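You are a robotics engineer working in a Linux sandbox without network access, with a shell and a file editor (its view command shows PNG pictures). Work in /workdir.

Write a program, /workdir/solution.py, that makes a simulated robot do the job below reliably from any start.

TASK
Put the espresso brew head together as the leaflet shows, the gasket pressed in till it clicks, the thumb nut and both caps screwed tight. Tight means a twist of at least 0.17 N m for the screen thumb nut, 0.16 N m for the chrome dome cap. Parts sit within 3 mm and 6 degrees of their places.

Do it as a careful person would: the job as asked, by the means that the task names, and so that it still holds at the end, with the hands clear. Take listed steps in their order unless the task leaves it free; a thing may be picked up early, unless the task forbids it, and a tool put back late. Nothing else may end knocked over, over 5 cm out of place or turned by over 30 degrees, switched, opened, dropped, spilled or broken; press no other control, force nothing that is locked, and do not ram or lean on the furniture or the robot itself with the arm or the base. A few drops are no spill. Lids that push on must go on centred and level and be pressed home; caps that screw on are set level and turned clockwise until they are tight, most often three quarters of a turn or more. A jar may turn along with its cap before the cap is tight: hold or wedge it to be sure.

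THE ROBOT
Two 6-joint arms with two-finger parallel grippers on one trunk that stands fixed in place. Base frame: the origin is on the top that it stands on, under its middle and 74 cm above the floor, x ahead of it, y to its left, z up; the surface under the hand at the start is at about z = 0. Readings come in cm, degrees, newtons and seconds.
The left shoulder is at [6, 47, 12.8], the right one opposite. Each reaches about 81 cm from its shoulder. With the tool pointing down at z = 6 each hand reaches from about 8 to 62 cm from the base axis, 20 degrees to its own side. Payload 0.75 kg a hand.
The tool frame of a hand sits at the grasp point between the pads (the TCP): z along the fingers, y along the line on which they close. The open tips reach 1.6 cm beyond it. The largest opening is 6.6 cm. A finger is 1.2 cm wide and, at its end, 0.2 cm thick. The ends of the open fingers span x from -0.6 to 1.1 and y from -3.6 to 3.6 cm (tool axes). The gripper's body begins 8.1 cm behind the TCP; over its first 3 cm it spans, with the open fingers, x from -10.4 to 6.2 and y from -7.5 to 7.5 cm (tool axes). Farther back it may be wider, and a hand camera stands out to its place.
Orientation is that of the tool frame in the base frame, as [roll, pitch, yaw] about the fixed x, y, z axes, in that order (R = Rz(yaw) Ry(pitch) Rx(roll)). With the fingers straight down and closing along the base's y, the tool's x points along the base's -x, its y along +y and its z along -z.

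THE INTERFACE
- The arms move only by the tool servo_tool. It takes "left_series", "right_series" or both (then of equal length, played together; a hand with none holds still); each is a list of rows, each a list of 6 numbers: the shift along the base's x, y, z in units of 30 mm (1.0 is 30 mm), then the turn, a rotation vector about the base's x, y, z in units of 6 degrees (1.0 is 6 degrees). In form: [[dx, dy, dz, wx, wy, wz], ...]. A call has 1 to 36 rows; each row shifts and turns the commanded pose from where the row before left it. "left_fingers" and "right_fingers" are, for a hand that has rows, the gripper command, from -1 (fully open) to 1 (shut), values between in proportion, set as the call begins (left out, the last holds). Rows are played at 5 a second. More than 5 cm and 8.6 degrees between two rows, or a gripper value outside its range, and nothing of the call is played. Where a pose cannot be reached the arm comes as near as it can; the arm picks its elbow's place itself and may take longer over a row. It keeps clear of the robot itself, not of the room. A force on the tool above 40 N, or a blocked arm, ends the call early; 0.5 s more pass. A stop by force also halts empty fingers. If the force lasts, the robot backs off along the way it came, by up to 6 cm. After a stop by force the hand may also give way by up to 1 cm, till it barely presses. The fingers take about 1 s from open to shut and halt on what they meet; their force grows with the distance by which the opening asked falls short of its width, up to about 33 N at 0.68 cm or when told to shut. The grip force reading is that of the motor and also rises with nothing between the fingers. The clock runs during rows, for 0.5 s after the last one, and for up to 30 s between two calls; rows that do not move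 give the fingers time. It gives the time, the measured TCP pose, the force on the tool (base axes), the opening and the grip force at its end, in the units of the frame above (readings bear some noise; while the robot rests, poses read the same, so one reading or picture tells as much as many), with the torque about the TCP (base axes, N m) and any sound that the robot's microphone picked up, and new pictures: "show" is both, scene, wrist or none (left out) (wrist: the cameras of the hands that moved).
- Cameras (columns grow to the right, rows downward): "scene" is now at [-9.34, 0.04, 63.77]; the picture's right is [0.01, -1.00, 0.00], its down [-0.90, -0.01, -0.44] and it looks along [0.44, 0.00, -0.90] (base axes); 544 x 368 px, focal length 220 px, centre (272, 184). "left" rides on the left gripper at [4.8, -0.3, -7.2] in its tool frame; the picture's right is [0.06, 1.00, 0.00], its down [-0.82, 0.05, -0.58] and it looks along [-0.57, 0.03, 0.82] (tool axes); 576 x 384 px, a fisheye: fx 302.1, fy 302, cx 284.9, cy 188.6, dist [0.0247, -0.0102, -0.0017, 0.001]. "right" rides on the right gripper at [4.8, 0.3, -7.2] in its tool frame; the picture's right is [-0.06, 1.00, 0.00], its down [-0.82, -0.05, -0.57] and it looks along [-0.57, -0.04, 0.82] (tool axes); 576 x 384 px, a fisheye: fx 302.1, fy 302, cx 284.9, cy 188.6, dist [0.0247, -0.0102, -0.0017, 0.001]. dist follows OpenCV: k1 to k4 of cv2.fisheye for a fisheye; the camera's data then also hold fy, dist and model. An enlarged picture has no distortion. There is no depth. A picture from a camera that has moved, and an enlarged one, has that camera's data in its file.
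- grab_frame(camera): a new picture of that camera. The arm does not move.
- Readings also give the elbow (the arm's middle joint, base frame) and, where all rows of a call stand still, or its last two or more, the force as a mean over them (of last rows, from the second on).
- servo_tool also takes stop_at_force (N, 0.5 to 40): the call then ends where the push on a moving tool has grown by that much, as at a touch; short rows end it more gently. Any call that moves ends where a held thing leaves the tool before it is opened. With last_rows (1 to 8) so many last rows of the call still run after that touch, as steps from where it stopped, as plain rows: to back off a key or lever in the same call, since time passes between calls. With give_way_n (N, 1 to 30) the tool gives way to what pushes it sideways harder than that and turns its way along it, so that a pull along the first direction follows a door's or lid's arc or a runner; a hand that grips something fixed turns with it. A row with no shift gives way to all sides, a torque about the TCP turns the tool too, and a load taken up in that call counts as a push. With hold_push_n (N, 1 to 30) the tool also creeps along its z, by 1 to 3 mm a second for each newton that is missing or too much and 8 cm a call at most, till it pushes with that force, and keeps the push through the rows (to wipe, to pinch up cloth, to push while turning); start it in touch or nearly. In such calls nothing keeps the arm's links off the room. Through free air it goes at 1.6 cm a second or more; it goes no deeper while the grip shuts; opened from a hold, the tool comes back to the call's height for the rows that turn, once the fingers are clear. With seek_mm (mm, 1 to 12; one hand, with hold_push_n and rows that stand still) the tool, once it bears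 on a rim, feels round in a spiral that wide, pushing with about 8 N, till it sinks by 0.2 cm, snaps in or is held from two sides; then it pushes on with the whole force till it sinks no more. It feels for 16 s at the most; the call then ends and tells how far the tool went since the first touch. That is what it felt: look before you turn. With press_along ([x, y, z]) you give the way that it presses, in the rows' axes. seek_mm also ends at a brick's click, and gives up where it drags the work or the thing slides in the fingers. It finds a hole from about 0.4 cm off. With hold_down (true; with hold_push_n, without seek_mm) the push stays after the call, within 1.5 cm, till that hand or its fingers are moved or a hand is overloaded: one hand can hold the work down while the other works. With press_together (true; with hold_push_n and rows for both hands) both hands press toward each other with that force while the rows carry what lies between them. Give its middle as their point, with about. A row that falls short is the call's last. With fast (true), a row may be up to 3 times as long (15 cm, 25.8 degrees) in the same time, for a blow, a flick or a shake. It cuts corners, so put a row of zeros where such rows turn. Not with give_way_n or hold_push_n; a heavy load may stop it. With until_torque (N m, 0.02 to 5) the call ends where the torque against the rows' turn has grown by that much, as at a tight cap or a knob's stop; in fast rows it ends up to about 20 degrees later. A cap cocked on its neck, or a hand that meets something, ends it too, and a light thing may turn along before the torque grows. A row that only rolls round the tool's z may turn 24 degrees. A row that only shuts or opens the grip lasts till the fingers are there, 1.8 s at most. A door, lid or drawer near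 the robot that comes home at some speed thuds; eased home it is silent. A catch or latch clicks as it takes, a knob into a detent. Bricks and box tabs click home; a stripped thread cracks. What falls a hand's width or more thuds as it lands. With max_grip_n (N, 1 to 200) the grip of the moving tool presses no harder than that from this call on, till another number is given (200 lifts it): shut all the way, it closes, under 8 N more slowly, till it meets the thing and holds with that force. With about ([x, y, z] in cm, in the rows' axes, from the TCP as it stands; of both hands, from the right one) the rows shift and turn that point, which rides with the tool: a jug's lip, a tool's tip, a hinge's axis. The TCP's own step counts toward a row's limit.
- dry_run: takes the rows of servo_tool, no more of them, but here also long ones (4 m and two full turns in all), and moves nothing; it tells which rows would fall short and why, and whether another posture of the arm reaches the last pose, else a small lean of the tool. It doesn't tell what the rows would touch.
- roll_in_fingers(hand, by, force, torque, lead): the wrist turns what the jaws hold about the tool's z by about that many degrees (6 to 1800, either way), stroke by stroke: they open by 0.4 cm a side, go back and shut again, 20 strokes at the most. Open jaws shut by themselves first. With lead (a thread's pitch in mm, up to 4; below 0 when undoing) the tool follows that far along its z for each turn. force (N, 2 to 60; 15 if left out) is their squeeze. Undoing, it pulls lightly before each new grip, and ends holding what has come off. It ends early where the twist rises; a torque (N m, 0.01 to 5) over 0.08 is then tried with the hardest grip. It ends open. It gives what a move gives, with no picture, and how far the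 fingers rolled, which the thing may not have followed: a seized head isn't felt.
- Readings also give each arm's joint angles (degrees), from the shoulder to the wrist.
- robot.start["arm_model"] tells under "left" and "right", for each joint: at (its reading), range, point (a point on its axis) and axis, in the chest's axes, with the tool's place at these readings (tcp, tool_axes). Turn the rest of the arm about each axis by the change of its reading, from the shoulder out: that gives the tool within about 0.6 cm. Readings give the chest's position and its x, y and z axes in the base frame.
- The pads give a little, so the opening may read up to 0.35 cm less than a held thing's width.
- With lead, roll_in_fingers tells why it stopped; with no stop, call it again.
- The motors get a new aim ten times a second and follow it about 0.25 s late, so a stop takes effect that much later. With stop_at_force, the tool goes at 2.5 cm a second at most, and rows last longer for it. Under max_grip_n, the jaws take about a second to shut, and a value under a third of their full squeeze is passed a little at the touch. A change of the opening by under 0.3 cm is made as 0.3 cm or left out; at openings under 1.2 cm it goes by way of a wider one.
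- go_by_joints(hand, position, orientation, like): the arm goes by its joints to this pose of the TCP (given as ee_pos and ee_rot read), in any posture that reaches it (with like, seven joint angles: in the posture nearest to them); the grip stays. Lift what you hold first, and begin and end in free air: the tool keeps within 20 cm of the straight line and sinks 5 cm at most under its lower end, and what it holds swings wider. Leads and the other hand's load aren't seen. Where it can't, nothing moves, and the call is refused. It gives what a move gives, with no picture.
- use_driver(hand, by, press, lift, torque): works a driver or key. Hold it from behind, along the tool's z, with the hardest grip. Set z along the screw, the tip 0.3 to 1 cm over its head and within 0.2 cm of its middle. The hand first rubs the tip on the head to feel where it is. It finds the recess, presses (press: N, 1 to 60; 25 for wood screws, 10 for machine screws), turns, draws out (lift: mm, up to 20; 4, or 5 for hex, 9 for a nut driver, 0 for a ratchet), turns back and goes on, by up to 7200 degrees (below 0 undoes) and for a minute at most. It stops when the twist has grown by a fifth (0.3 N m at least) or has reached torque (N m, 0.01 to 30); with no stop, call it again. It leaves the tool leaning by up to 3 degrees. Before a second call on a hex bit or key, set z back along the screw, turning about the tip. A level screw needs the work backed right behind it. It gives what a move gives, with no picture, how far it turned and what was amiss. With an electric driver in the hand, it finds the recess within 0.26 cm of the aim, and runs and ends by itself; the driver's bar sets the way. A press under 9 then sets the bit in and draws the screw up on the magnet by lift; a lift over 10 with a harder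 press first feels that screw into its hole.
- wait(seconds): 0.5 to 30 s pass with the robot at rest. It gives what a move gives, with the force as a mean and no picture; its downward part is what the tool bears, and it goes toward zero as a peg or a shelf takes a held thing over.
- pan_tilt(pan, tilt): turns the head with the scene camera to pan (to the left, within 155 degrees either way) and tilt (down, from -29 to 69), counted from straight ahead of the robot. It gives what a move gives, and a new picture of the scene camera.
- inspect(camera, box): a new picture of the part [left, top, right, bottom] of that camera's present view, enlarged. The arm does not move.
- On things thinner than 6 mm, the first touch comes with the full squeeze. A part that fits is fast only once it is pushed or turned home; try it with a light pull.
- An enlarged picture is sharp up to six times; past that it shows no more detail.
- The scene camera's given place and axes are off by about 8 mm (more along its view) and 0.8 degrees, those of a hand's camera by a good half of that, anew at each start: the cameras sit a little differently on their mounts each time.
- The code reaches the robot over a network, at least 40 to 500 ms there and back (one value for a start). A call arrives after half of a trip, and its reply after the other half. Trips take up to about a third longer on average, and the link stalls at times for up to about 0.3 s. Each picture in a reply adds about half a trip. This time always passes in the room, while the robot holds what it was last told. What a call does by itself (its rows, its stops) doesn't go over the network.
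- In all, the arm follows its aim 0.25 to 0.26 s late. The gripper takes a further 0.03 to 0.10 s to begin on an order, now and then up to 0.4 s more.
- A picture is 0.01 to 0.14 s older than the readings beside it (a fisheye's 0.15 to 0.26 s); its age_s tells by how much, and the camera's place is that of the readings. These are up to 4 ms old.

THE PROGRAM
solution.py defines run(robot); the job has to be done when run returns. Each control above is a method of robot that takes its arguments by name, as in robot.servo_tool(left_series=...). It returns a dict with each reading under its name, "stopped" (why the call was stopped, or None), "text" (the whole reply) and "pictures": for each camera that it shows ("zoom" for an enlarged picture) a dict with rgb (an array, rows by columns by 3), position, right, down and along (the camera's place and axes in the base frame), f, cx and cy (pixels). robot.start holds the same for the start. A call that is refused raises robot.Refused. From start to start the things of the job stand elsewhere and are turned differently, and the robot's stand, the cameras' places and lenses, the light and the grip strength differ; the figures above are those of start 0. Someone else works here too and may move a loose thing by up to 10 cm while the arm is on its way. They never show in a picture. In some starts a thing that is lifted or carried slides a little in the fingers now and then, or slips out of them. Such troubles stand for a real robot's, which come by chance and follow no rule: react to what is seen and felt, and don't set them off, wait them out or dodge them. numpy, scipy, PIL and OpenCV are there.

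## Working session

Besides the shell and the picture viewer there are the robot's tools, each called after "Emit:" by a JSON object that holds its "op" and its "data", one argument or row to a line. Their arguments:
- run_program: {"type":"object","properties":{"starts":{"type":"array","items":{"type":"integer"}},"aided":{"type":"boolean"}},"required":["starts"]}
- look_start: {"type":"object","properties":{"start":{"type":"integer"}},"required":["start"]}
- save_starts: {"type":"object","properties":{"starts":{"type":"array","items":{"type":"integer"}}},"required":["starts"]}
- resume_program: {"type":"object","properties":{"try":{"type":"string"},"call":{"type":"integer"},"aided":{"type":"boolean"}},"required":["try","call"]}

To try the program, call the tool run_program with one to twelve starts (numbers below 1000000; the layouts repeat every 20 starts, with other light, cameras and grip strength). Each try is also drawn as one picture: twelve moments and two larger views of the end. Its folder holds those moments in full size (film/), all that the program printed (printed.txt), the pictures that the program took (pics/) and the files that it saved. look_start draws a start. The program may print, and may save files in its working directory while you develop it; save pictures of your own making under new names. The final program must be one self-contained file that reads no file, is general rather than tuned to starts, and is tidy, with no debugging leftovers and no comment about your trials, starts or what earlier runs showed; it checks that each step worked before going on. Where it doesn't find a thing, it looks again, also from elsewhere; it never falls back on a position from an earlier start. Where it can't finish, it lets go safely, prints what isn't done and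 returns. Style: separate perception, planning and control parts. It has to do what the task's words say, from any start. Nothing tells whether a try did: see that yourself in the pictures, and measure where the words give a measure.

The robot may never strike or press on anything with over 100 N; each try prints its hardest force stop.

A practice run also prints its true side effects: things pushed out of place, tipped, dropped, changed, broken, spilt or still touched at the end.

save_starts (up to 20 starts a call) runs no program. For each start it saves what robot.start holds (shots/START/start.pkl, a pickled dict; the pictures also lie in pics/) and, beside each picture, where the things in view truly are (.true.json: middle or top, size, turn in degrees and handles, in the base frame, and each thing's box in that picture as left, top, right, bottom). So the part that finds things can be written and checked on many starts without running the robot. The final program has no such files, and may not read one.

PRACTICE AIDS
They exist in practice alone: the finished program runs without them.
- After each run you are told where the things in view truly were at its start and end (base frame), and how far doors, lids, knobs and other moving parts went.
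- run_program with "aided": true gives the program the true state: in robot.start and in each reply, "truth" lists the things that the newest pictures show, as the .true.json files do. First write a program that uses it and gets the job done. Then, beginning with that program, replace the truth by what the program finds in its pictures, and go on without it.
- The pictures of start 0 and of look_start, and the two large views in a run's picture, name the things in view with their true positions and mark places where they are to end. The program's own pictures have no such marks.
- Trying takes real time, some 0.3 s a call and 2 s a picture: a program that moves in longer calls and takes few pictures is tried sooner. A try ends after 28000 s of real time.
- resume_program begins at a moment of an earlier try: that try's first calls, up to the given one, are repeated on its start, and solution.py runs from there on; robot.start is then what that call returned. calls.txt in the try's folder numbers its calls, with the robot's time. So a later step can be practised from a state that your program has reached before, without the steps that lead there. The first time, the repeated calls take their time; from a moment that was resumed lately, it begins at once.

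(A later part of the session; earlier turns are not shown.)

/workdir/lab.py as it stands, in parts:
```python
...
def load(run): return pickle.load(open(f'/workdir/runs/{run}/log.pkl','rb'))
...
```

Emit:
{"op": "run_program", "data": {
  "starts": [104,105,106,107,108,109,110,111,112,113,114,115],
  "aided": false
}}

```text
start 104: the program ran to its end; ended at 1063 s after 590 calls; force stops 0; side effects: none; picture: runs/060_start104/film.png
truly, at the start (base frame, cm): brew head body middle [28.8, -11.0, 4.1], turned -90.0 degrees; brass diffuser middle [38.2, 23.6, 0.8], turned -8.0 degrees; shower screen middle [22.6, 23.8, 0.6], turned -63.0 degrees; brass valve pin middle [48.0, -33.7, 2.0], turned 158.0 degrees; valve spring middle [41.9, -30.5, 1.2], turned 25.0 degrees; blue jet filter middle [12.0, -26.3, 2.0], turned 121.0 degrees; group gasket middle [27.3, 11.8, 0.8], turned 114.0 degrees; screen thumb nut middle [10.8, -0.5, 0.7], turned -118.0 degrees; chrome dome cap middle [40.7, -9.0, 1.7], turned 116.0 degrees; chrome dome cap middle [35.8, -40.5, 1.7], turned -115.0 degrees; leaflet middle [58.9, -4.5, 13.3], turned -103.0 degrees
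truly, at the end (base frame, cm): brew head body middle [28.6, -11.1, 4.1], turned -89.0 degrees; brass diffuser middle [28.5, -5.6, 6.0], turned -31.0 degrees; shower screen middle [28.5, -5.7, 6.4], turned -59.0 degrees; brass valve pin middle [28.7, -13.3, 7.0], turned -73.0 degrees; valve spring middle [28.7, -13.3, 7.8], turned 88.0 degrees; group gasket middle [28.5, -5.6, 6.0], turned 168.0 degrees; screen thumb nut middle [28.5, -5.6, 7.7], turned 153.0 degrees; chrome dome cap middle [28.7, -19.1, 8.3], turned 126.0 degrees; chrome dome cap middle [28.6, -13.3, 8.3], turned -101.0 degrees
Setback: the brass diffuser is not where it was seen.
The brew head is put together.

start 105: the program ran to its end; ended at 1314 s after 727 calls; force stops 0; side effects: none; picture: runs/060_start105/film.png
truly, at the start (base frame, cm): brew head body middle [42.4, 0.9, 4.1], turned -91.0 degrees; brass diffuser middle [38.2, 29.3, 0.8], turned 82.0 degrees; shower screen middle [20.1, 35.2, 0.6], turned -149.0 degrees; brass valve pin middle [39.0, -36.6, 2.0], turned 63.0 degrees; valve spring middle [12.5, -35.9, 1.2], turned -20.0 degrees; blue jet filter middle [22.4, -16.1, 2.0], turned -85.0 degrees; group gasket middle [23.8, 21.1, 0.8], turned 71.0 degrees; screen thumb nut middle [59.9, 15.8, 0.7], turned -101.0 degrees; chrome dome cap middle [26.7, -10.2, 1.7], turned 116.0 degrees; chrome dome cap middle [44.1, -17.4, 1.7], turned 5.0 degrees; leaflet middle [66.4, -12.3, 13.3], turned -75.0 degrees
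truly, at the end (base frame, cm): brew head body middle [42.0, 0.6, 4.1], turned -91.0 degrees; brass diffuser middle [42.2, 6.1, 6.0], turned 60.0 degrees; shower screen middle [42.2, 6.1, 6.4], turned -157.0 degrees; brass valve pin middle [42.0, -1.6, 7.0], turned 97.0 degrees; blue jet filter middle [41.9, -7.4, 7.0], turned -100.0 degrees; group gasket middle [42.2, 6.1, 6.0], turned 89.0 degrees; screen thumb nut middle [42.2, 6.1, 7.7], turned -108.0 degrees; chrome dome cap middle [42.0, -1.6, 8.3], turned 101.0 degrees; chrome dome cap middle [41.9, -7.4, 8.3], turned -15.0 degrees
Setback: the thumb nut is not where it was seen.
Setback: the thumb nut is not where it was seen.
The brew head is put together.

start 106: the program ran to its end; ended at 1336 s after 791 calls; force stops 0; side effects: none; picture: runs/060_start106/film.png
truly, at the start (base frame, cm): brew head body middle [31.7, -7.0, 4.1], turned -163.0 degrees; brass diffuser middle [15.1, 15.0, 0.8], turned 171.0 degrees; shower screen middle [42.8, 29.3, 0.6], turned 96.0 degrees; brass valve pin middle [17.8, -40.6, 2.0], turned -107.0 degrees; valve spring middle [13.8, -25.6, 1.2], turned 176.0 degrees; blue jet filter middle [23.2, -41.3, 2.0], turned -85.0 degrees; group gasket middle [29.2, 9.6, 0.8], turned -57.0 degrees; screen thumb nut middle [32.3, 21.7, 0.7], turned 98.0 degrees; chrome dome cap middle [37.8, -32.9, 1.7], turned 132.0 degrees; chrome dome cap middle [10.0, -2.4, 1.7], turned -20.0 degrees; leaflet middle [58.7, -11.2, 13.3], turned -87.0 degrees
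truly, at the end (base frame, cm): brew head body middle [31.6, -7.4, 4.1], turned -165.0 degrees; brass diffuser middle [37.0, -5.9, 6.0], turned 102.0 degrees; shower screen middle [37.0, -6.0, 6.4], turned 21.0 degrees; valve spring middle [29.5, -7.9, 7.8], turned 168.0 degrees; blue jet filter middle [23.9, -9.5, 7.0], turned -39.0 degrees; group gasket middle [36.9, -6.0, 6.0], turned -165.0 degrees; screen thumb nut middle [36.9, -6.0, 7.7], turned -52.0 degrees; chrome dome cap middle [29.5, -8.0, 8.3], turned 169.0 degrees; chrome dome cap middle [23.9, -9.5, 8.3], turned -88.0 degrees
Setback: the thumb nut is not where it was seen.
Setback: the thumb nut has gone astray.
The brew head is put together.

start 107: the program ran to its end; ended at 1339 s after 781 calls; force stops 0; side effects: none; picture: runs/060_start107/film.png
truly, at the start (base frame, cm): brew head body middle [33.6, -6.9, 4.1], turned 96.0 degrees; brass diffuser middle [15.1, 22.7, 0.8], turned 6.0 degrees; shower screen middle [36.0, 42.9, 0.6], turned 163.0 degrees; brass valve pin middle [15.1, -20.5, 2.0], turned -22.0 degrees; valve spring middle [32.1, -23.3, 1.2], turned -82.0 degrees; blue jet filter middle [16.9, -9.3, 2.0], turned -18.0 degrees; group gasket middle [33.7, 34.6, 0.8], turned -45.0 degrees; screen thumb nut middle [28.8, 20.5, 0.7], turned 131.0 degrees; chrome dome cap middle [15.9, -32.4, 1.7], turned -94.0 degrees; chrome dome cap middle [17.8, 3.4, 1.7], turned -34.0 degrees; leaflet middle [60.5, 10.3, 13.3], turned -90.0 degrees
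truly, at the end (base frame, cm): brew head body middle [33.5, -7.0, 4.1], turned 95.0 degrees; brass diffuser middle [34.0, -12.4, 6.0], turned -23.0 degrees; shower screen middle [34.0, -12.4, 6.4], turned 50.0 degrees; brass valve pin middle [33.3, -4.8, 7.0], turned -37.0 degrees; valve spring middle [33.3, -4.9, 7.8], turned -86.0 degrees; blue jet filter middle [32.8, 1.0, 7.0], turned 63.0 degrees; group gasket middle [34.0, -12.5, 6.0], turned 107.0 degrees; screen thumb nut middle [34.0, -12.5, 7.7], turned 87.0 degrees; chrome dome cap middle [33.3, -4.8, 8.3], turned -86.0 degrees; chrome dome cap middle [32.7, 1.0, 8.3], turned 13.0 degrees
Setback: the shower screen is not where it was seen.
The brew head is put together.

start 108: the program ran to its end; ended at 1615 s after 970 calls; force stops 0; side effects: none; picture: runs/060_start108/film.png
truly, at the start (base frame, cm): brew head body middle [36.7, -13.2, 4.1], turned 86.0 degrees; brass diffuser middle [20.0, 9.8, 0.8], turned 34.0 degrees; shower screen middle [41.8, 25.0, 0.6], turned 131.0 degrees; brass valve pin middle [27.2, -40.8, 2.0], turned -176.0 degrees; valve spring middle [19.1, -12.2, 1.2], turned -105.0 degrees; blue jet filter middle [27.7, -29.2, 2.0], turned 49.0 degrees; group gasket middle [35.0, 11.0, 0.8], turned 164.0 degrees; screen thumb nut middle [10.2, 10.7, 0.7], turned 29.0 degrees; chrome dome cap middle [21.7, -5.4, 1.7], turned -129.0 degrees; chrome dome cap middle [28.8, -46.5, 1.7], turned 1.0 degrees; leaflet middle [57.6, -15.6, 13.3], turned -85.0 degrees
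truly, at the end (base frame, cm): brew head body middle [36.6, -13.2, 4.1], turned 87.0 degrees; brass diffuser middle [36.3, -18.8, 6.0], turned 56.0 degrees; shower screen middle [36.3, -18.8, 6.4], turned 172.0 degrees; valve spring middle [36.7, -11.0, 7.8], turned -135.0 degrees; blue jet filter middle [37.1, -5.3, 7.0], turned 64.0 degrees; group gasket middle [36.2, -18.7, 6.0], turned 171.0 degrees; screen thumb nut middle [36.2, -18.7, 7.7], turned -79.0 degrees; chrome dome cap middle [37.1, -5.3, 8.3], turned -108.0 degrees; chrome dome cap middle [36.7, -11.0, 8.3], turned -115.0 degrees
Setback: the brass diffuser is not where it was seen.
Setback: the brass diffuser is not where it was seen.
Setback: the dome cap has gone astray.
The brew head is put together.

start 109: the program ran to its end; ended at 1588 s after 964 calls; force stops 0; side effects: none; picture: runs/060_start109/film.png
truly, at the start (base frame, cm): brew head body middle [33.2, 1.8, 4.1], turned 2.0 degrees; brass diffuser middle [17.2, 21.2, 0.8], turned -33.0 degrees; shower screen middle [25.2, 25.4, 0.6], turned -83.0 degrees; brass valve pin middle [28.5, -9.4, 2.0], turned 37.0 degrees; valve spring middle [42.0, -10.3, 1.2], turned 39.0 degrees; blue jet filter middle [40.9, -32.7, 2.0], turned 130.0 degrees; group gasket middle [13.6, 1.3, 0.8], turned -156.0 degrees; screen thumb nut middle [39.7, 22.5, 0.7], turned -98.0 degrees; chrome dome cap middle [30.1, -31.4, 1.7], turned -54.0 degrees; chrome dome cap middle [45.9, -20.4, 1.7], turned -36.0 degrees; leaflet middle [61.5, 5.6, 13.3], turned -95.0 degrees
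truly, at the end (base frame, cm): brew head body middle [33.0, 3.4, 4.1], turned 4.0 degrees; brass diffuser middle [27.6, 3.0, 6.0], turned -26.0 degrees; shower screen middle [27.5, 3.0, 6.4], turned -76.0 degrees; brass valve pin middle [35.2, 3.5, 7.0], turned 44.0 degrees; valve spring middle [35.2, 3.5, 7.8], turned 63.0 degrees; blue jet filter middle [41.0, 3.9, 7.0], turned -143.0 degrees; group gasket middle [27.6, 3.0, 6.0], turned -138.0 degrees; screen thumb nut middle [27.6, 3.0, 7.7], turned -153.0 degrees; chrome dome cap middle [41.0, 3.9, 8.3], turned -134.0 degrees; chrome dome cap middle [35.2, 3.5, 8.3], turned 160.0 degrees
Setback: it would not go in.
Setback: the shower screen did not get down to the table.
Setback: it would not go in.
Setback: the dome cap is not where it was seen.
The brew head is put together.

start 110: the program ran to its end; ended at 1938 s after 941 calls; force stops 0; side effects: none; picture: runs/060_start110/film.png
truly, at the start (base frame, cm): brew head body middle [22.6, 2.8, 4.1], turned -103.0 degrees; brass diffuser middle [22.6, 26.2, 0.8], turned -162.0 degrees; shower screen middle [15.1, 24.4, 0.6], turned -108.0 degrees; brass valve pin middle [28.7, -34.2, 2.0], turned 132.0 degrees; valve spring middle [27.6, -24.9, 1.2], turned -178.0 degrees; blue jet filter middle [32.8, -15.2, 2.0], turned 18.0 degrees; group gasket middle [41.6, 39.8, 0.8], turned -68.0 degrees; screen thumb nut middle [45.3, -2.4, 0.7], turned 58.0 degrees; chrome dome cap middle [42.7, -36.9, 1.7], turned 42.0 degrees; chrome dome cap middle [5.6, -21.8, 1.7], turned 85.0 degrees; leaflet middle [60.9, 9.5, 13.3], turned -86.0 degrees
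truly, at the end (base frame, cm): brew head body middle [22.5, 2.9, 4.1], turned -103.0 degrees; brass diffuser middle [23.8, 8.2, 6.0], turned -176.0 degrees; shower screen middle [23.7, 8.2, 6.4], turned -105.0 degrees; valve spring middle [22.0, 0.8, 7.8], turned -121.0 degrees; blue jet filter middle [20.7, -4.9, 7.0], turned 39.0 degrees; group gasket middle [23.8, 8.2, 6.0], turned -124.0 degrees; screen thumb nut middle [23.8, 8.2, 7.7], turned 28.0 degrees; chrome dome cap middle [42.7, -36.9, 1.7], turned 42.0 degrees; chrome dome cap middle [22.0, 0.7, 8.3], turned 149.0 degrees
Setback: the dome cap has gone astray.
Setback: the dome cap has gone astray.
Setback: the dome cap has gone astray.
Setback: the dome cap has gone astray.
Setback: the dome cap has gone astray.
Setback: the dome cap has gone astray.
Stopped at 'cap on the end port': too many attempts failed.
Not done: cap on the end port

start 111: the program ran to its end; ended at 1287 s after 755 calls; force stops 0; side effects: none; picture: runs/060_start111/film.png
truly, at the start (base frame, cm): brew head body middle [27.8, -0.7, 4.1], turned -2.0 degrees; brass diffuser middle [5.8, 21.6, 0.8], turned 27.0 degrees; shower screen middle [33.6, 32.6, 0.6], turned 30.0 degrees; brass valve pin middle [3.8, -14.7, 2.0], turned 13.0 degrees; valve spring middle [33.5, -44.2, 1.2], turned 122.0 degrees; blue jet filter middle [37.4, -13.9, 2.0], turned 141.0 degrees; group gasket middle [27.3, 12.7, 0.8], turned -135.0 degrees; screen thumb nut middle [11.5, 4.5, 0.7], turned 24.0 degrees; chrome dome cap middle [13.4, -21.5, 1.7], turned 108.0 degrees; chrome dome cap middle [32.9, -29.3, 1.7], turned -153.0 degrees; leaflet middle [57.5, -5.9, 13.3], turned -93.0 degrees
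truly, at the end (base frame, cm): brew head body middle [27.6, -0.1, 4.1], turned -6.0 degrees; shower screen middle [22.1, 0.4, 6.4], turned -19.0 degrees; blue jet filter middle [35.5, -1.0, 7.0], turned 157.0 degrees; group gasket middle [22.1, 0.5, 6.0], turned -163.0 degrees; screen thumb nut middle [22.1, 0.5, 7.7], turned 0.0 degrees; chrome dome cap middle [35.5, -0.9, 8.3], turned 109.0 degrees; chrome dome cap middle [29.8, -0.3, 8.3], turned -122.0 degrees
Setback: the brass diffuser has gone astray.
Setback: the brass diffuser has gone astray.
Setback: the group gasket is not where it was seen.
Setback: the arm does not get there.
The brew head is put together.

start 112: the program ran to its end; ended at 1480 s after 784 calls; force stops 0; side effects: none; picture: runs/060_start112/film.png
truly, at the start (base frame, cm): brew head body middle [22.2, 2.1, 4.1], turned 47.0 degrees; brass diffuser middle [30.8, 22.1, 0.8], turned 86.0 degrees; shower screen middle [34.0, 32.1, 0.6], turned 54.0 degrees; brass valve pin middle [41.3, -7.7, 2.0], turned -166.0 degrees; valve spring middle [11.7, -32.2, 1.2], turned 6.0 degrees; blue jet filter middle [15.6, -15.0, 2.0], turned 109.0 degrees; group gasket middle [7.8, 25.6, 0.8], turned -73.0 degrees; screen thumb nut middle [42.3, 3.1, 0.7], turned 24.0 degrees; chrome dome cap middle [32.8, -31.5, 1.7], turned -135.0 degrees; chrome dome cap middle [38.3, -17.3, 1.7], turned 66.0 degrees; leaflet middle [58.2, -4.6, 13.3], turned -81.0 degrees
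truly, at the end (base frame, cm): brew head body middle [22.1, 2.3, 4.1], turned 46.0 degrees; brass diffuser middle [18.2, -1.7, 6.0], turned 68.0 degrees; shower screen middle [18.2, -1.6, 6.4], turned 3.0 degrees; brass valve pin middle [23.6, 3.9, 7.0], turned 126.0 degrees; blue jet filter middle [27.6, 8.1, 7.0], turned 152.0 degrees; group gasket middle [18.2, -1.6, 6.0], turned -30.0 degrees; screen thumb nut middle [18.2, -1.6, 7.7], turned 70.0 degrees; chrome dome cap middle [27.6, 8.1, 8.3], turned 22.0 degrees; chrome dome cap middle [23.6, 3.9, 8.3], turned 84.0 degrees
Setback: the group gasket is not where it was seen.
Setback: the group gasket is not where it was seen.
Setback: the group gasket has gone astray.
The brew head is put together.

start 113: the program ran to its end; ended at 1126 s after 638 calls; force stops 0; side effects: none; picture: runs/060_start113/film.png
truly, at the start (base frame, cm): brew head body middle [27.2, -17.6, 4.1], turned -174.0 degrees; brass diffuser middle [22.0, 5.7, 0.8], turned 26.0 degrees; shower screen middle [35.0, -5.1, 0.6], turned 19.0 degrees; brass valve pin middle [27.1, -44.0, 2.0], turned 141.0 degrees; valve spring middle [1.1, -27.6, 1.2], turned 56.0 degrees; blue jet filter middle [30.7, -29.9, 2.0], turned -179.0 degrees; group gasket middle [25.7, 21.0, 0.8], turned -123.0 degrees; screen thumb nut middle [6.2, 23.5, 0.7], turned 28.0 degrees; chrome dome cap middle [18.8, -0.6, 1.7], turned -20.0 degrees; chrome dome cap middle [25.0, -34.2, 1.7], turned -65.0 degrees; leaflet middle [54.3, -14.4, 13.3], turned -95.0 degrees
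truly, at the end (base frame, cm): brew head body middle [27.2, -17.9, 4.1], turned -175.0 degrees; brass diffuser middle [32.7, -17.4, 6.0], turned 0.0 degrees; shower screen middle [32.7, -17.4, 6.4], turned 11.0 degrees; brass valve pin middle [25.0, -18.1, 7.0], turned -173.0 degrees; blue jet filter middle [19.2, -18.6, 7.0], turned -149.0 degrees; group gasket middle [32.7, -17.4, 6.0], turned -155.0 degrees; screen thumb nut middle [32.7, -17.4, 7.7], turned 25.0 degrees; chrome dome cap middle [19.2, -18.5, 8.3], turned 0.0 degrees; chrome dome cap middle [25.0, -18.1, 8.3], turned -72.0 degrees
Setback: the valve spring is not where it was seen.
The brew head is put together.

start 114: the program ran to its end; ended at 1159 s after 608 calls; force stops 0; side effects: none; picture: runs/060_start114/film.png
truly, at the start (base frame, cm): brew head body middle [28.5, -1.5, 4.1], turned -19.0 degrees; brass diffuser middle [20.3, 17.5, 0.8], turned -2.0 degrees; shower screen middle [26.5, 25.4, 0.6], turned -129.0 degrees; brass valve pin middle [27.9, -40.2, 2.0], turned -171.0 degrees; valve spring middle [15.8, -21.3, 1.2], turned 52.0 degrees; blue jet filter middle [32.3, -17.8, 2.0], turned 111.0 degrees; group gasket middle [35.7, 17.1, 0.8], turned -110.0 degrees; screen thumb nut middle [31.0, 35.6, 0.7], turned 44.0 degrees; chrome dome cap middle [37.9, -32.0, 1.7], turned 7.0 degrees; chrome dome cap middle [9.3, -15.9, 1.7], turned 62.0 degrees; leaflet middle [58.8, -13.0, 13.3], turned -84.0 degrees
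truly, at the end (base frame, cm): brew head body middle [28.5, -1.5, 4.1], turned -20.0 degrees; brass diffuser middle [23.3, 0.4, 6.0], turned 51.0 degrees; shower screen middle [23.3, 0.4, 6.4], turned -109.0 degrees; brass valve pin middle [30.6, -2.2, 7.0], turned -128.0 degrees; valve spring middle [30.6, -2.1, 7.8], turned 44.0 degrees; blue jet filter middle [36.0, -4.1, 7.0], turned 115.0 degrees; group gasket middle [23.4, 0.4, 6.0], turned -133.0 degrees; screen thumb nut middle [23.4, 0.4, 7.7], turned -22.0 degrees; chrome dome cap middle [30.6, -2.2, 8.3], turned 43.0 degrees; chrome dome cap middle [36.0, -4.2, 8.3], turned 129.0 degrees
The brew head is put together.

start 115: the program ran to its end; ended at 1246 s after 648 calls; force stops 0; side effects: none; picture: runs/060_start115/film.png
truly, at the start (base frame, cm): brew head body middle [21.9, -4.3, 4.1], turned -125.0 degrees; brass diffuser middle [43.9, -0.3, 0.8], turned -84.0 degrees; shower screen middle [31.0, 31.5, 0.6], turned 75.0 degrees; brass valve pin middle [30.8, -37.2, 2.0], turned -66.0 degrees; valve spring middle [47.2, -9.8, 1.2], turned 58.0 degrees; blue jet filter middle [37.2, -25.9, 2.0], turned 45.0 degrees; group gasket middle [44.3, 15.6, 0.8], turned 147.0 degrees; screen thumb nut middle [24.8, 21.5, 0.7], turned 96.0 degrees; chrome dome cap middle [48.0, -28.7, 1.7], turned -147.0 degrees; chrome dome cap middle [38.4, -34.8, 1.7], turned -9.0 degrees; leaflet middle [63.1, -2.5, 13.3], turned -82.0 degrees
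truly, at the end (base frame, cm): brew head body middle [21.7, -4.0, 4.1], turned -123.0 degrees; brass diffuser middle [24.7, 0.6, 6.0], turned -67.0 degrees; shower screen middle [24.7, 0.7, 6.4], turned 37.0 degrees; brass valve pin middle [20.5, -5.8, 7.0], turned -6.0 degrees; blue jet filter middle [17.3, -10.7, 7.0], turned 83.0 degrees; group gasket middle [24.7, 0.6, 6.0], turned 0.0 degrees; screen thumb nut middle [24.7, 0.6, 7.7], turned 96.0 degrees; chrome dome cap middle [17.3, -10.7, 8.3], turned 8.0 degrees; chrome dome cap middle [20.5, -5.8, 8.3], turned 149.0 degrees
The brew head is put together.
```

```bash
cd /workdir && ls runs/060_start110 && wc -l runs/060_start110/calls.txt && sed -n '560,700p' runs/060_start110/calls.txt | cut -c1-100 | awk '{printf "%s | ", $0} END{print ""}' | cut -c1-5000; ls runs/060_start110/pics | tail -60 | tr '\n' ' '
```

```text
calls.txt
film
film.png
pics
printed.txt
solution.py
941 runs/060_start110/calls.txt
560 1042.6 s servo_tool | 561 1044.2 s servo_tool | 562 1045.7 s servo_tool | 563 1047.3 s servo_tool | 564 1048.9 s servo_tool | 565 1050.5 s servo_tool | 566 1052.0 s servo_tool | 567 1053.8 s servo_tool | 568 1055.2 s servo_tool | 569 1055.5 s inspect | 570 1056.3 s inspect | 571 1057.0 s dry_run | 572 1062.5 s servo_tool | 573 1063.0 s dry_run | 574 1063.5 s dry_run | 575 1069.1 s servo_tool | 576 1071.7 s servo_tool | 577 1072.0 s inspect | 578 1072.7 s dry_run | 579 1073.1 s dry_run | 580 1077.7 s servo_tool | 581 1079.1 s servo_tool | 582 1079.4 s inspect | 583 1080.2 s dry_run | 584 1080.8 s dry_run | 585 1088.4 s servo_tool | 586 1089.8 s servo_tool | 587 1090.0 s inspect | 588 1090.8 s dry_run | 589 1091.2 s dry_run | 590 1095.6 s servo_tool | 591 1097.0 s servo_tool | 592 1097.2 s inspect | 593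 1097.9 s dry_run | 594 1098.3 s dry_run | 595 1102.5 s servo_tool | 596 1103.8 s servo_tool | 597 1104.1 s inspect | 598 1104.7 s dry_run | 599 1105.1 s dry_run | 600 1109.5 s servo_tool | 601 1110.9 s servo_tool | 602 1111.2 s inspect | 603 1111.7 s dry_run | 604 1112.2 s dry_run | 605 1116.6 s servo_tool | 606 1118.1 s servo_tool | 607 1118.3 s inspect | 608 1118.9 s dry_run | 609 1122.3 s servo_tool | 610 1122.7 s dry_run | 611 1123.1 s dry_run | 612 1129.1 s servo_tool | 613 1130.7 s servo_tool | 614 1131.0 s inspect | 615 1131.6 s dry_run | 616 1132.0 s dry_run | 617 1136.2 s servo_tool | 618 1137.6 s servo_tool | 619 1137.8 s inspect | 620 1138.4 s dry_run | 621 1138.8 s dry_run | 622 1143.2 s servo_tool | 623 1144.5 s servo_tool | 624 1144.8 s inspect | 625 1145.5 s dry_run | 626 1145.9 s dry_run | 627 1150.3 s servo_tool | 628 1151.7 s servo_tool | 629 1151.9 s inspect | 630 1152.5 s dry_run | 631 1156.0 s servo_tool | 632 1156.5 s dry_run | 633 1157.1 s dry_run | 634 1162.7 s servo_tool | 635 1164.1 s servo_tool | 636 1164.4 s inspect | 637 1165.1 s dry_run | 638 1165.6 s dry_run | 639 1170.2 s servo_tool | 640 1171.5 s servo_tool | 641 1171.8 s inspect | 642 1172.7 s dry_run | 643 1173.3 s dry_run | 644 1181.0 s servo_tool | 645 1182.3 s servo_tool | 646 1182.6 s inspect | 647 1185.2 s dry_run | 648 1193.2 s servo_tool | 649 1195.2 s servo_tool | 650 1195.7 s dry_run | 651 1196.2 s dry_run | 652 1202.3 s servo_tool | 653 1203.6 s servo_tool | 654 1203.9 s inspect | 655 1207.5 s dry_run | 656 1213.5 s servo_tool | 657 1214.1 s dry_run | 658 1214.6 s dry_run | 659 1220.2 s servo_tool | 660 1221.6 s servo_tool | 661 1221.8 s inspect | 662 1222.5 s dry_run | 663 1223.0 s dry_run | 664 1227.6 s servo_tool | 665 1229.0 s servo_tool | 666 1229.2 s inspect | 667 1230.0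 s dry_run | 668 1230.7 s dry_run | 669 1238.3 s servo_tool | 670 1239.7 s servo_tool | 671 1240.0 s inspect | 672 1268.2 s dry_run | 673 1269.0 s dry_run | 674 1269.4 s dry_run | 675 1271.6 s servo_tool | 676 1273.3 s servo_tool | 677 1273.7 s inspect | 678 1275.3 s servo_tool | 679 1276.5 s servo_tool | 680 1276.8 s inspect | 681 1278.6 s servo_tool | 682 1279.8 s servo_tool | 683 1281.7 s servo_tool | 684 1282.2 s dry_run | 685 1283.8 s servo_tool | 686 1284.3 s dry_run | 687 1284.8 s dry_run | 688 1289.8 s servo_tool | 689 1292.0 s servo_tool | 690 1292.3 s inspect | 691 1293.0 s dry_run | 692 1293.5 s dry_run | 693 1298.0 s servo_tool | 694 1299.4 s servo_tool | 695 1299.7 s inspect | 696 1300.6 s dry_run | 697 1301.2 s dry_run | 698 1308.9 s servo_tool | 699 1310.3 s servo_tool | 700 1310.5 s inspect | 
810_zoom.json 810_zoom.png 813_zoom.json 813_zoom.png 824_zoom.json 824_zoom.png 829_zoom.json 829_zoom.png 834_zoom.json 834_zoom.png 843_zoom.json 843_zoom.png 850_zoom.json 850_zoom.png 855_zoom.json 855_zoom.png 860_zoom.json 860_zoom.png 870_zoom.json 870_zoom.png 873_zoom.json 873_zoom.png 884_zoom.json 884_zoom.png 889_zoom.json 889_zoom.png 894_zoom.json 894_zoom.png 902_zoom.json 902_zoom.png 910_zoom.json 910_zoom.png 915_zoom.json 915_zoom.png 920_zoom.json 920_zoom.png 926_zoom.json 926_zoom.png 929_zoom.json 929_zoom.png 938_zoom.json 938_zoom.png 943_zoom.json 943_zoom.png 949_zoom.json 949_zoom.png 958_zoom.json 958_zoom.png 964_zoom.json 964_zoom.png 969_zoom.json 969_zoom.png 974_zoom.json 974_zoom.png 981_zoom.json 981_zoom.png 986_zoom.json 986_zoom.png 992_zoom.json 992_zoom.png 
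```

View /workdir/runs/060_start110/film.png

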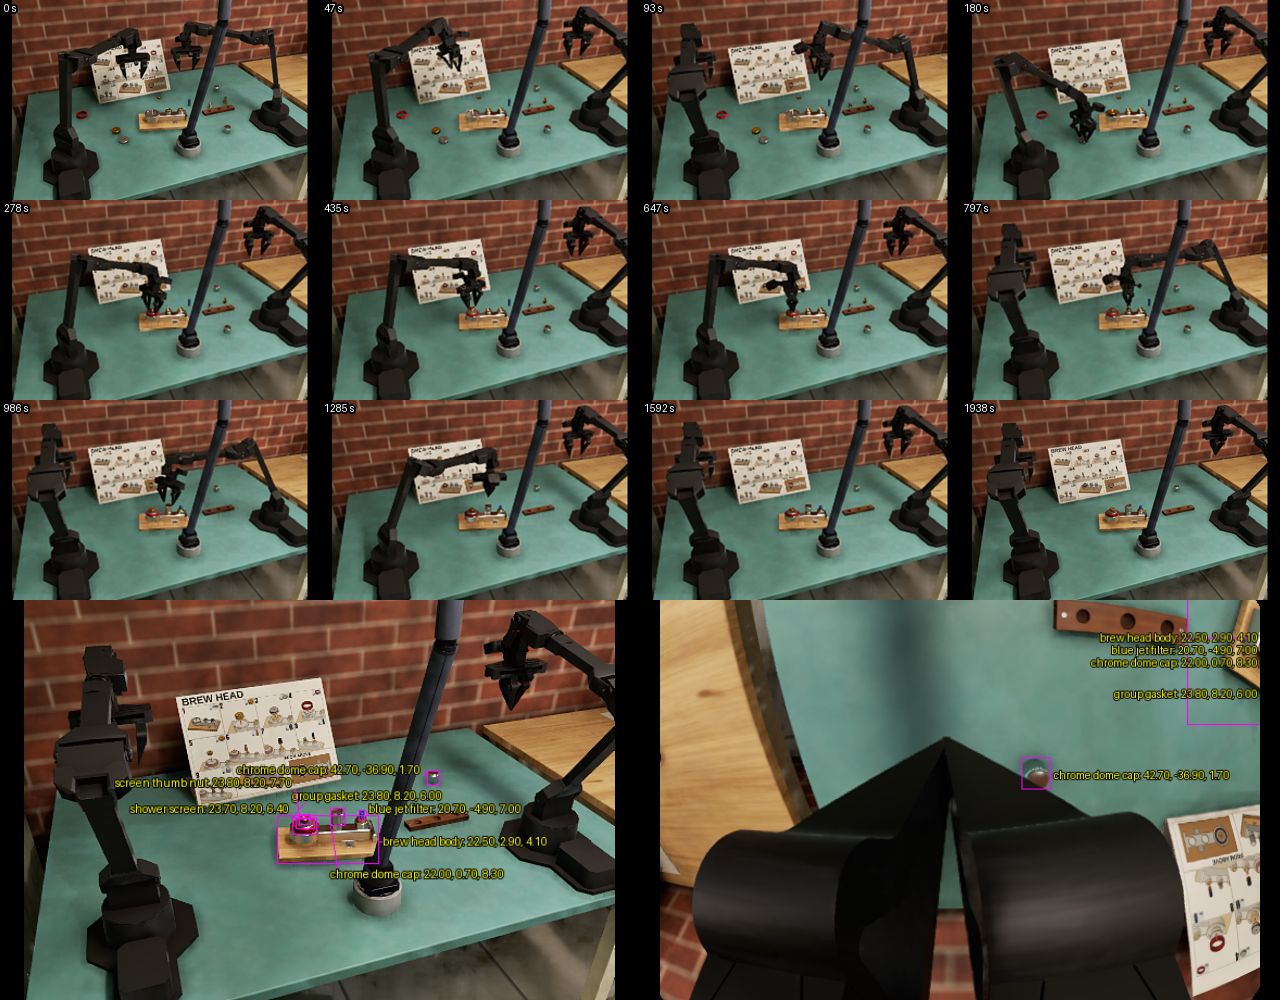

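```bash
cd /workdir && cat mont.py; python3 - <<'EOF'
import glob,json,re
fs=sorted(glob.glob('runs/060_start110/pics/*.json'),key=lambda f:int(f.split('/')[-1].split('_')[0]))
print(len(fs)); print(json.load(open(fs[-1])))
for f in fs[78:]:
    d=json.load(open(f)); print(f.split('/')[-1][:-10],[round(x) for x in d['position']],end=' | ')
EOF
```

```text
import sys, cv2, numpy as np
# usage: mont.py out cols scale files...
out,cols,sc=sys.argv[1],int(sys.argv[2]),float(sys.argv[3])
ims=[]
for f in sys.argv[4:]:
    im=cv2.imread(f)
    im=cv2.resize(im,None,fx=sc,fy=sc,interpolation=cv2.INTER_CUBIC if sc>1 else cv2.INTER_AREA)
    cv2.putText(im,f.split('/')[-1][:-4],(3,12),cv2.FONT_HERSHEY_SIMPLEX,0.4,(0,255,255),1)
    ims.append(im)
h=max(i.shape[0] for i in ims); w=max(i.shape[1] for i in ims)
rows=(len(ims)+cols-1)//cols
M=np.zeros((rows*h,cols*w,3),np.uint8)
for k,im in enumerate(ims):
    M[k//cols*h:k//cols*h+im.shape[0],k%cols*w:k%cols*w+im.shape[1]]=im
cv2.imwrite(out,M)
166
{'position': [24.45, -3.07, 19.35], 'right': [-0.8473, -0.5311, -0.0057], 'down': [-0.4445, 0.7031, 0.5551], 'along': [-0.2907, 0.4728, -0.8317], 'f': 1001.0, 'cx': 312.4, 'cy': 543.8, 'age_s': 0.179}
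468 [23, -26, 16] | 471 [23, -26, 12] | 475 [24, -26, 10] | 478 [21, -4, 22] | 479 [21, -4, 22] | 495 [21, -3, 21] | 496 [21, -3, 21] | 501 [30, -19, 16] | 502 [30, -19, 16] | 504 [30, -19, 14] | 508 [30, -19, 12] | 511 [20, -9, 23] | 512 [20, -9, 23] | 528 [20, -9, 21] | 529 [20, -9, 21] | 534 [1, -22, 16] | 535 [1, -22, 16] | 538 [1, -22, 13] | 544 [1, -22, 10] | 548 [21, -4, 22] | 549 [21, -4, 22] | 575 [27, 3, 19] | 585 [26, 3, 19] | 596 [26, 3, 19] | 610 [26, 3, 19] | 627 [23, -4, 21] | 628 [23, -4, 21] | 635 [19, 9, 31] | 640 [15, -4, 30] | 645 [31, 2, 30] | 651 [30, 42, 41] | 656 [24, 23, 40] | 661 [32, 21, 38] | 666 [36, 26, 40] | 673 [30, -43, 42] | 678 [24, -23, 41] | 683 [32, -22, 39] | 688 [36, -26, 40] | 696 [19, 9, 30] | 701 [15, -4, 30] | 706 [31, 2, 30] | 714 [43, 2, 19] | 722 [20, 8, 23] | 727 [17, -2, 23] | 732 [29, 3, 23] | 738 [27, 0, 22] | 741 [26, 0, 19] | 752 [19, 9, 30] | 757 [15, -4, 31] | 762 [31, 3, 30] | 770 [43, 3, 19] | 776 [19, -37, 23] | 783 [14, -33, 23] | 790 [20, 8, 24] | 795 [18, -1, 24] | 800 [28, 3, 22] | 810 [23, -3, 23] | 813 [23, -4, 20] | 824 [19, 8, 31] | 829 [15, -4, 31] | 834 [31, 2, 30] | 843 [43, 2, 19] | 850 [20, 8, 24] | 855 [18, -1, 24] | 860 [28, 3, 22] | 870 [24, -3, 23] | 873 [24, -4, 19] | 884 [19, 8, 31] | 889 [16, -4, 31] | 894 [31, 2, 30] | 902 [43, 2, 19] | 910 [20, 8, 24] | 915 [18, -1, 24] | 920 [28, 3, 22] | 926 [26, -1, 23] | 929 [26, -1, 19] | 938 [19, 9, 30] | 943 [15, -3, 31] | 949 [30, 2, 30] | 958 [18, -36, 23] | 964 [13, -32, 23] | 969 [44, 7, 21] | 974 [43, 3, 18] | 981 [20, 8, 24] | 986 [17, -1, 23] | 992 [28, 4, 22] | 1001 [24, -3, 23] | 1004 [24, -3, 19] | 
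```

```bash
cd /workdir && sed -n 1,180p src/h_control.py
```

```text
# ======================================================================================
# Control: one arm with its gripper and camera
# ======================================================================================


WIDE_BOX = [90, 0, 480, 190]
ROW_UNITS = np.array([3, 3, 3, 6, 6, 6])
USUAL_POSTURE = [0, -27, 0, 105, 0, 104, 0]


class Trouble(Exception):
    """The job cannot go on."""


class Setback(Exception):
    """Something went wrong that another attempt may put right."""


class Lost(Setback):
    """A part has gone astray from the pose in which it was last known."""

    def __init__(self, kind, frame):
        super().__init__(f"the {kind.name} has gone astray")
        self.kind, self.frame = kind, frame


class Link:
    """The robot and its latest readings."""

    def __init__(self, robot):
        self.robot = robot
        self.readings = robot.start
        self.heard_click = False

    def call(self, name, **arguments):
        reply = getattr(self.robot, name)(**arguments)
        if "left_ee_pos" in reply:
            self.readings = reply
        self.heard_click |= any(sound in str(reply.get("heard")) for sound in ("click", "snap"))
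        return reply


def camera_pose(picture):
    axes = np.array([picture["right"], picture["down"], picture["along"]]).T
    return pose(picture["position"], Rotation.from_matrix(axes).as_matrix())


@dataclass
class Load:
    kind: Kind
    pose: np.ndarray    # in the tool's axes
    gap: float          # of the fingers as they took it
    posture: int = UPRIGHT      # in which it can be put down

    @property
    def rest(self):
        return resting(self.kind.shape, self.pose, self.posture)


class Hand:
    """Takes and gives true poses; the arm model turns them into and from the robot's readings."""

    def __init__(self, link, side):
        self.link, self.side = link, side
        self.command = self.reading
        self.load = None
        picture = link.readings["pictures"][side]
        self.lens = picture["f"], np.array([picture["cx"], picture["cy"]])
        self.model = ArmModel(side, inv(self.reading) @ camera_pose(picture))

    def read(self, name):
        return self.link.readings[f"{self.side}_{name}"]

    @property
    def reading(self):
        rotation = Rotation.from_euler("xyz", self.read("ee_rot"), degrees=True).as_matrix()
        return pose(self.read("ee_pos"), rotation)

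    @property
    def tool(self):
        return self.model.true_pose(self.reading)

    @property
    def camera(self):
        return self.model.camera(self.reading)

    @property
    def gap(self):
        return self.read("finger_gap")

    @property
    def push(self):
        """How hard the tool bears down, the joints' friction included."""
        return self.link.readings.get(f"{self.side}_mean force", self.read("contact_force"))[2]

    @property
    def twist(self):
        """The torque with which the wrist turns clockwise, its friction included."""
        return -np.dot(self.read("torque"), self.reading[:3, 2])

    def play(self, commands, pace=3.5, rest=1, **options):
        """Leads the commanded pose through these poses. Gives the last reply."""
        rows = []
        for command in commands:
            step = step_between(self.command, command)
            count = int(max(norm(step[:3]) / pace, norm(step[3:]) / 8)) + 1
            rows += [list(step / count / ROW_UNITS)] * count
            self.command = command
        rows += [[0.0] * 6] * rest
        for first in range(0, len(rows), 36):
            reply = self.link.call("servo_tool", **{f"{self.side}_series": rows[first:first + 36]}, **options)
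            if reply["stopped"] or "out of reach" in reply["text"]:
                self.command = self.reading
                break
        if self.load is not None and (self.gap < 0.6 * self.load.gap or "left the tool" in reply["text"]):
            load, self.load = self.load, None
            raise Lost(load.kind, self.tool @ load.pose)
        return reply

    def would_clear(self, poses):
        """Whether the arm would get through these poses, clear of the robot's own body."""
        poses = poses[::-(len(poses) // 36 + 1)][::-1]
        commands = [self.command] + [self.model.reading_for(tool) for tool in poses]
        rows = [list(step_between(a, b) / ROW_UNITS) for a, b in zip(commands, commands[1:])]
        text = self.link.call("dry_run", **{f"{self.side}_series": rows})["text"]
        return "would meet" not in text and "would fall short" not in text

    def swing_to(self, tool):
        """Goes to a pose by the joints, into the arm's usual posture."""
        angles = Rotation.from_matrix(tool[:3, :3]).as_euler("xyz", degrees=True)
        self.link.call("go_by_joints", hand=self.side, position=list(tool[:3, 3]),
                       orientation=list(angles), like=USUAL_POSTURE)
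        self.command = self.reading

    def follow(self, poses, **options):
        return self.play([self.model.reading_for(tool) for tool in poses], **options)

    def miss(self, goal):
        """The step that is still to go to a true pose."""
        return step_between(self.tool, goal)

    def nudge(self, step, **options):
        return self.play([stepped(self.command, step)], **options)

    def settle(self, goal, across, along):
        """Corrects the command till the tool is at the goal, within these distances if it can."""
        for _ in range(7):
            miss = self.miss(goal)
            if norm(miss[:2]) < across and abs(miss[2]) < along and norm(miss[3:]) < 1.5:
                return
            self.nudge(miss * [0.9, 0.9, 0.9, 0.4, 0.4, 0.4], pace=1.0)
        if norm(self.miss(goal)[:3]) > 0.4 + along:
            raise Setback("the arm does not get there")

    def approach(self, goal, across, along):
        """Goes to a pose near by with the present trail behind the command allowed for, and settles."""
        self.nudge(self.miss(goal) * [1, 1, 0.85, 1, 1, 1], pace=1.5)
        self.settle(goal, across, along)

    def step_down(self, goal, height):
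        """One step down that also steers toward the vertical through a pose."""
        return self.nudge(np.r_[0.6 * self.miss(goal)[:2], -height, 0, 0, 0], rest=3)

    def lower(self, goal, force=4.0):
        """Steps down to a pose, or till something bears the tool. Gives the height that is left."""
        self.step_down(goal, 0.1)
        free = self.push
        for _ in range(25):
            if self.miss(goal)[2] > -0.05:
                break
            self.step_down(goal, 0.35)
            if self.push - free > force:
                self.nudge(np.r_[UP * 0.2, 0, 0, 0])
                break
        return -self.miss(goal)[2]

    def ease_up(self, goal):
        """Steps straight up to a pose, swaying a little so that nothing clings to what it holds."""
```

```bash
cd /workdir/runs/060_start110/pics && python3 /workdir/mont.py /tmp/m.png 4 0.5 627_zoom.png 628_zoom.png 635_zoom.png 673_zoom.png 678_zoom.png 683_zoom.png 688_zoom.png 722_zoom.png 727_zoom.png 732_zoom.png 738_zoom.png 741_zoom.png 776_zoom.png 783_zoom.png 810_zoom.png 813_zoom.png; cd /workdir; sed -n '/^class Table/,/^def /p' src/d_find.py
```

```text
class Table:
    """What the looks so far have shown of the table: where it is bare, and where parts stand."""

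    XS, YS = np.arange(-25.0, 85.0), np.arange(-75.0, 76.0)

    def __init__(self):
        self.bare = np.zeros((len(self.YS), len(self.XS)), bool)
        self.spots = []

    def add_look(self, view, camera, body):
        tint, bare = tints(view)
        layer = bare.astype(np.float32)
        seen, shown = seen_from_above(view, camera, 0.0, self.XS, self.YS, layer)
        self.bare |= shown & (seen > 0.9)
        self.spots = [spot for spot in self.spots if not self._gone(spot, view, camera, layer)]
        self.spots += [spot for spot in spot_parts(view, camera, tint, bare)
                       if (np.abs(carry(inv(body), spot.place)) > BOARD).any()]

    @staticmethod
    def _gone(spot, view, camera, bare):
        around = np.concatenate([round_edge(r, spot.kind.shape.height)[:, 0] for r in (0.4, 1.0, 2.4)])
        points = carry(inv(camera), spot.place + around)
        pixels = view.pixels(points)
        sharp = view.focal / max(points[:, 2].max(), 1.0) > 0.7 * spot.sharpness
        return sharp and view.shows(pixels).all() and view.sample(pixels, bare).mean() > 0.99

    def forget(self, place, kinds=KINDS):
        self.spots = [spot for spot in self.spots
                      if spot.kind not in kinds or norm(flat(spot.place - place)) > 2.5]

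    def add_part(self, kind, place):
        self.spots.append(Spot(kind, flat(place), 1.0, 25.0))

    def clear(self, place, radius):
        """Notes that a part has been taken from this place."""
        self.forget(place)
        self.bare |= np.hypot(self.XS - place[0], self.YS[:, None] - place[1]) < radius + 1

    def bareness(self, place):
        """How much of the table close round a place has been seen bare."""
        near = np.hypot(self.XS - place[0], self.YS[:, None] - place[1]) < 1.6
        return self.bare[near].sum() / max(near.sum(), 1)

    def clusters(self):
        """The spots, grouped by place, each group with its sharpest first."""
        groups = []
        for spot in sorted(self.spots, key=lambda spot: -spot.sharpness * spot.score):
            near = [group for group in groups if norm(group[0].place - spot.place) < 2.5]
            if near:
                near[0].append(spot)
            else:
                groups.append([spot])
        return groups

    def assign(self, kinds):
        """The likeliest place for each of these parts, or None where there is none."""
        groups = self.clusters()
        support = np.zeros((len(kinds), len(groups) + len(kinds)))
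        for row, kind in enumerate(kinds):
            for column, group in enumerate(groups):
                support[row, column] = sum(spot.score ** 3 * spot.sharpness
                                           for spot in group if spot.kind == kind)
        _, columns = linear_sum_assignment(np.sqrt(support), maximize=True)
        return [next(spot.place for spot in groups[column] if spot.kind == kind)
                if support[row, column] > 0.3 else None
                for row, (kind, column) in enumerate(zip(kinds, columns))]
```

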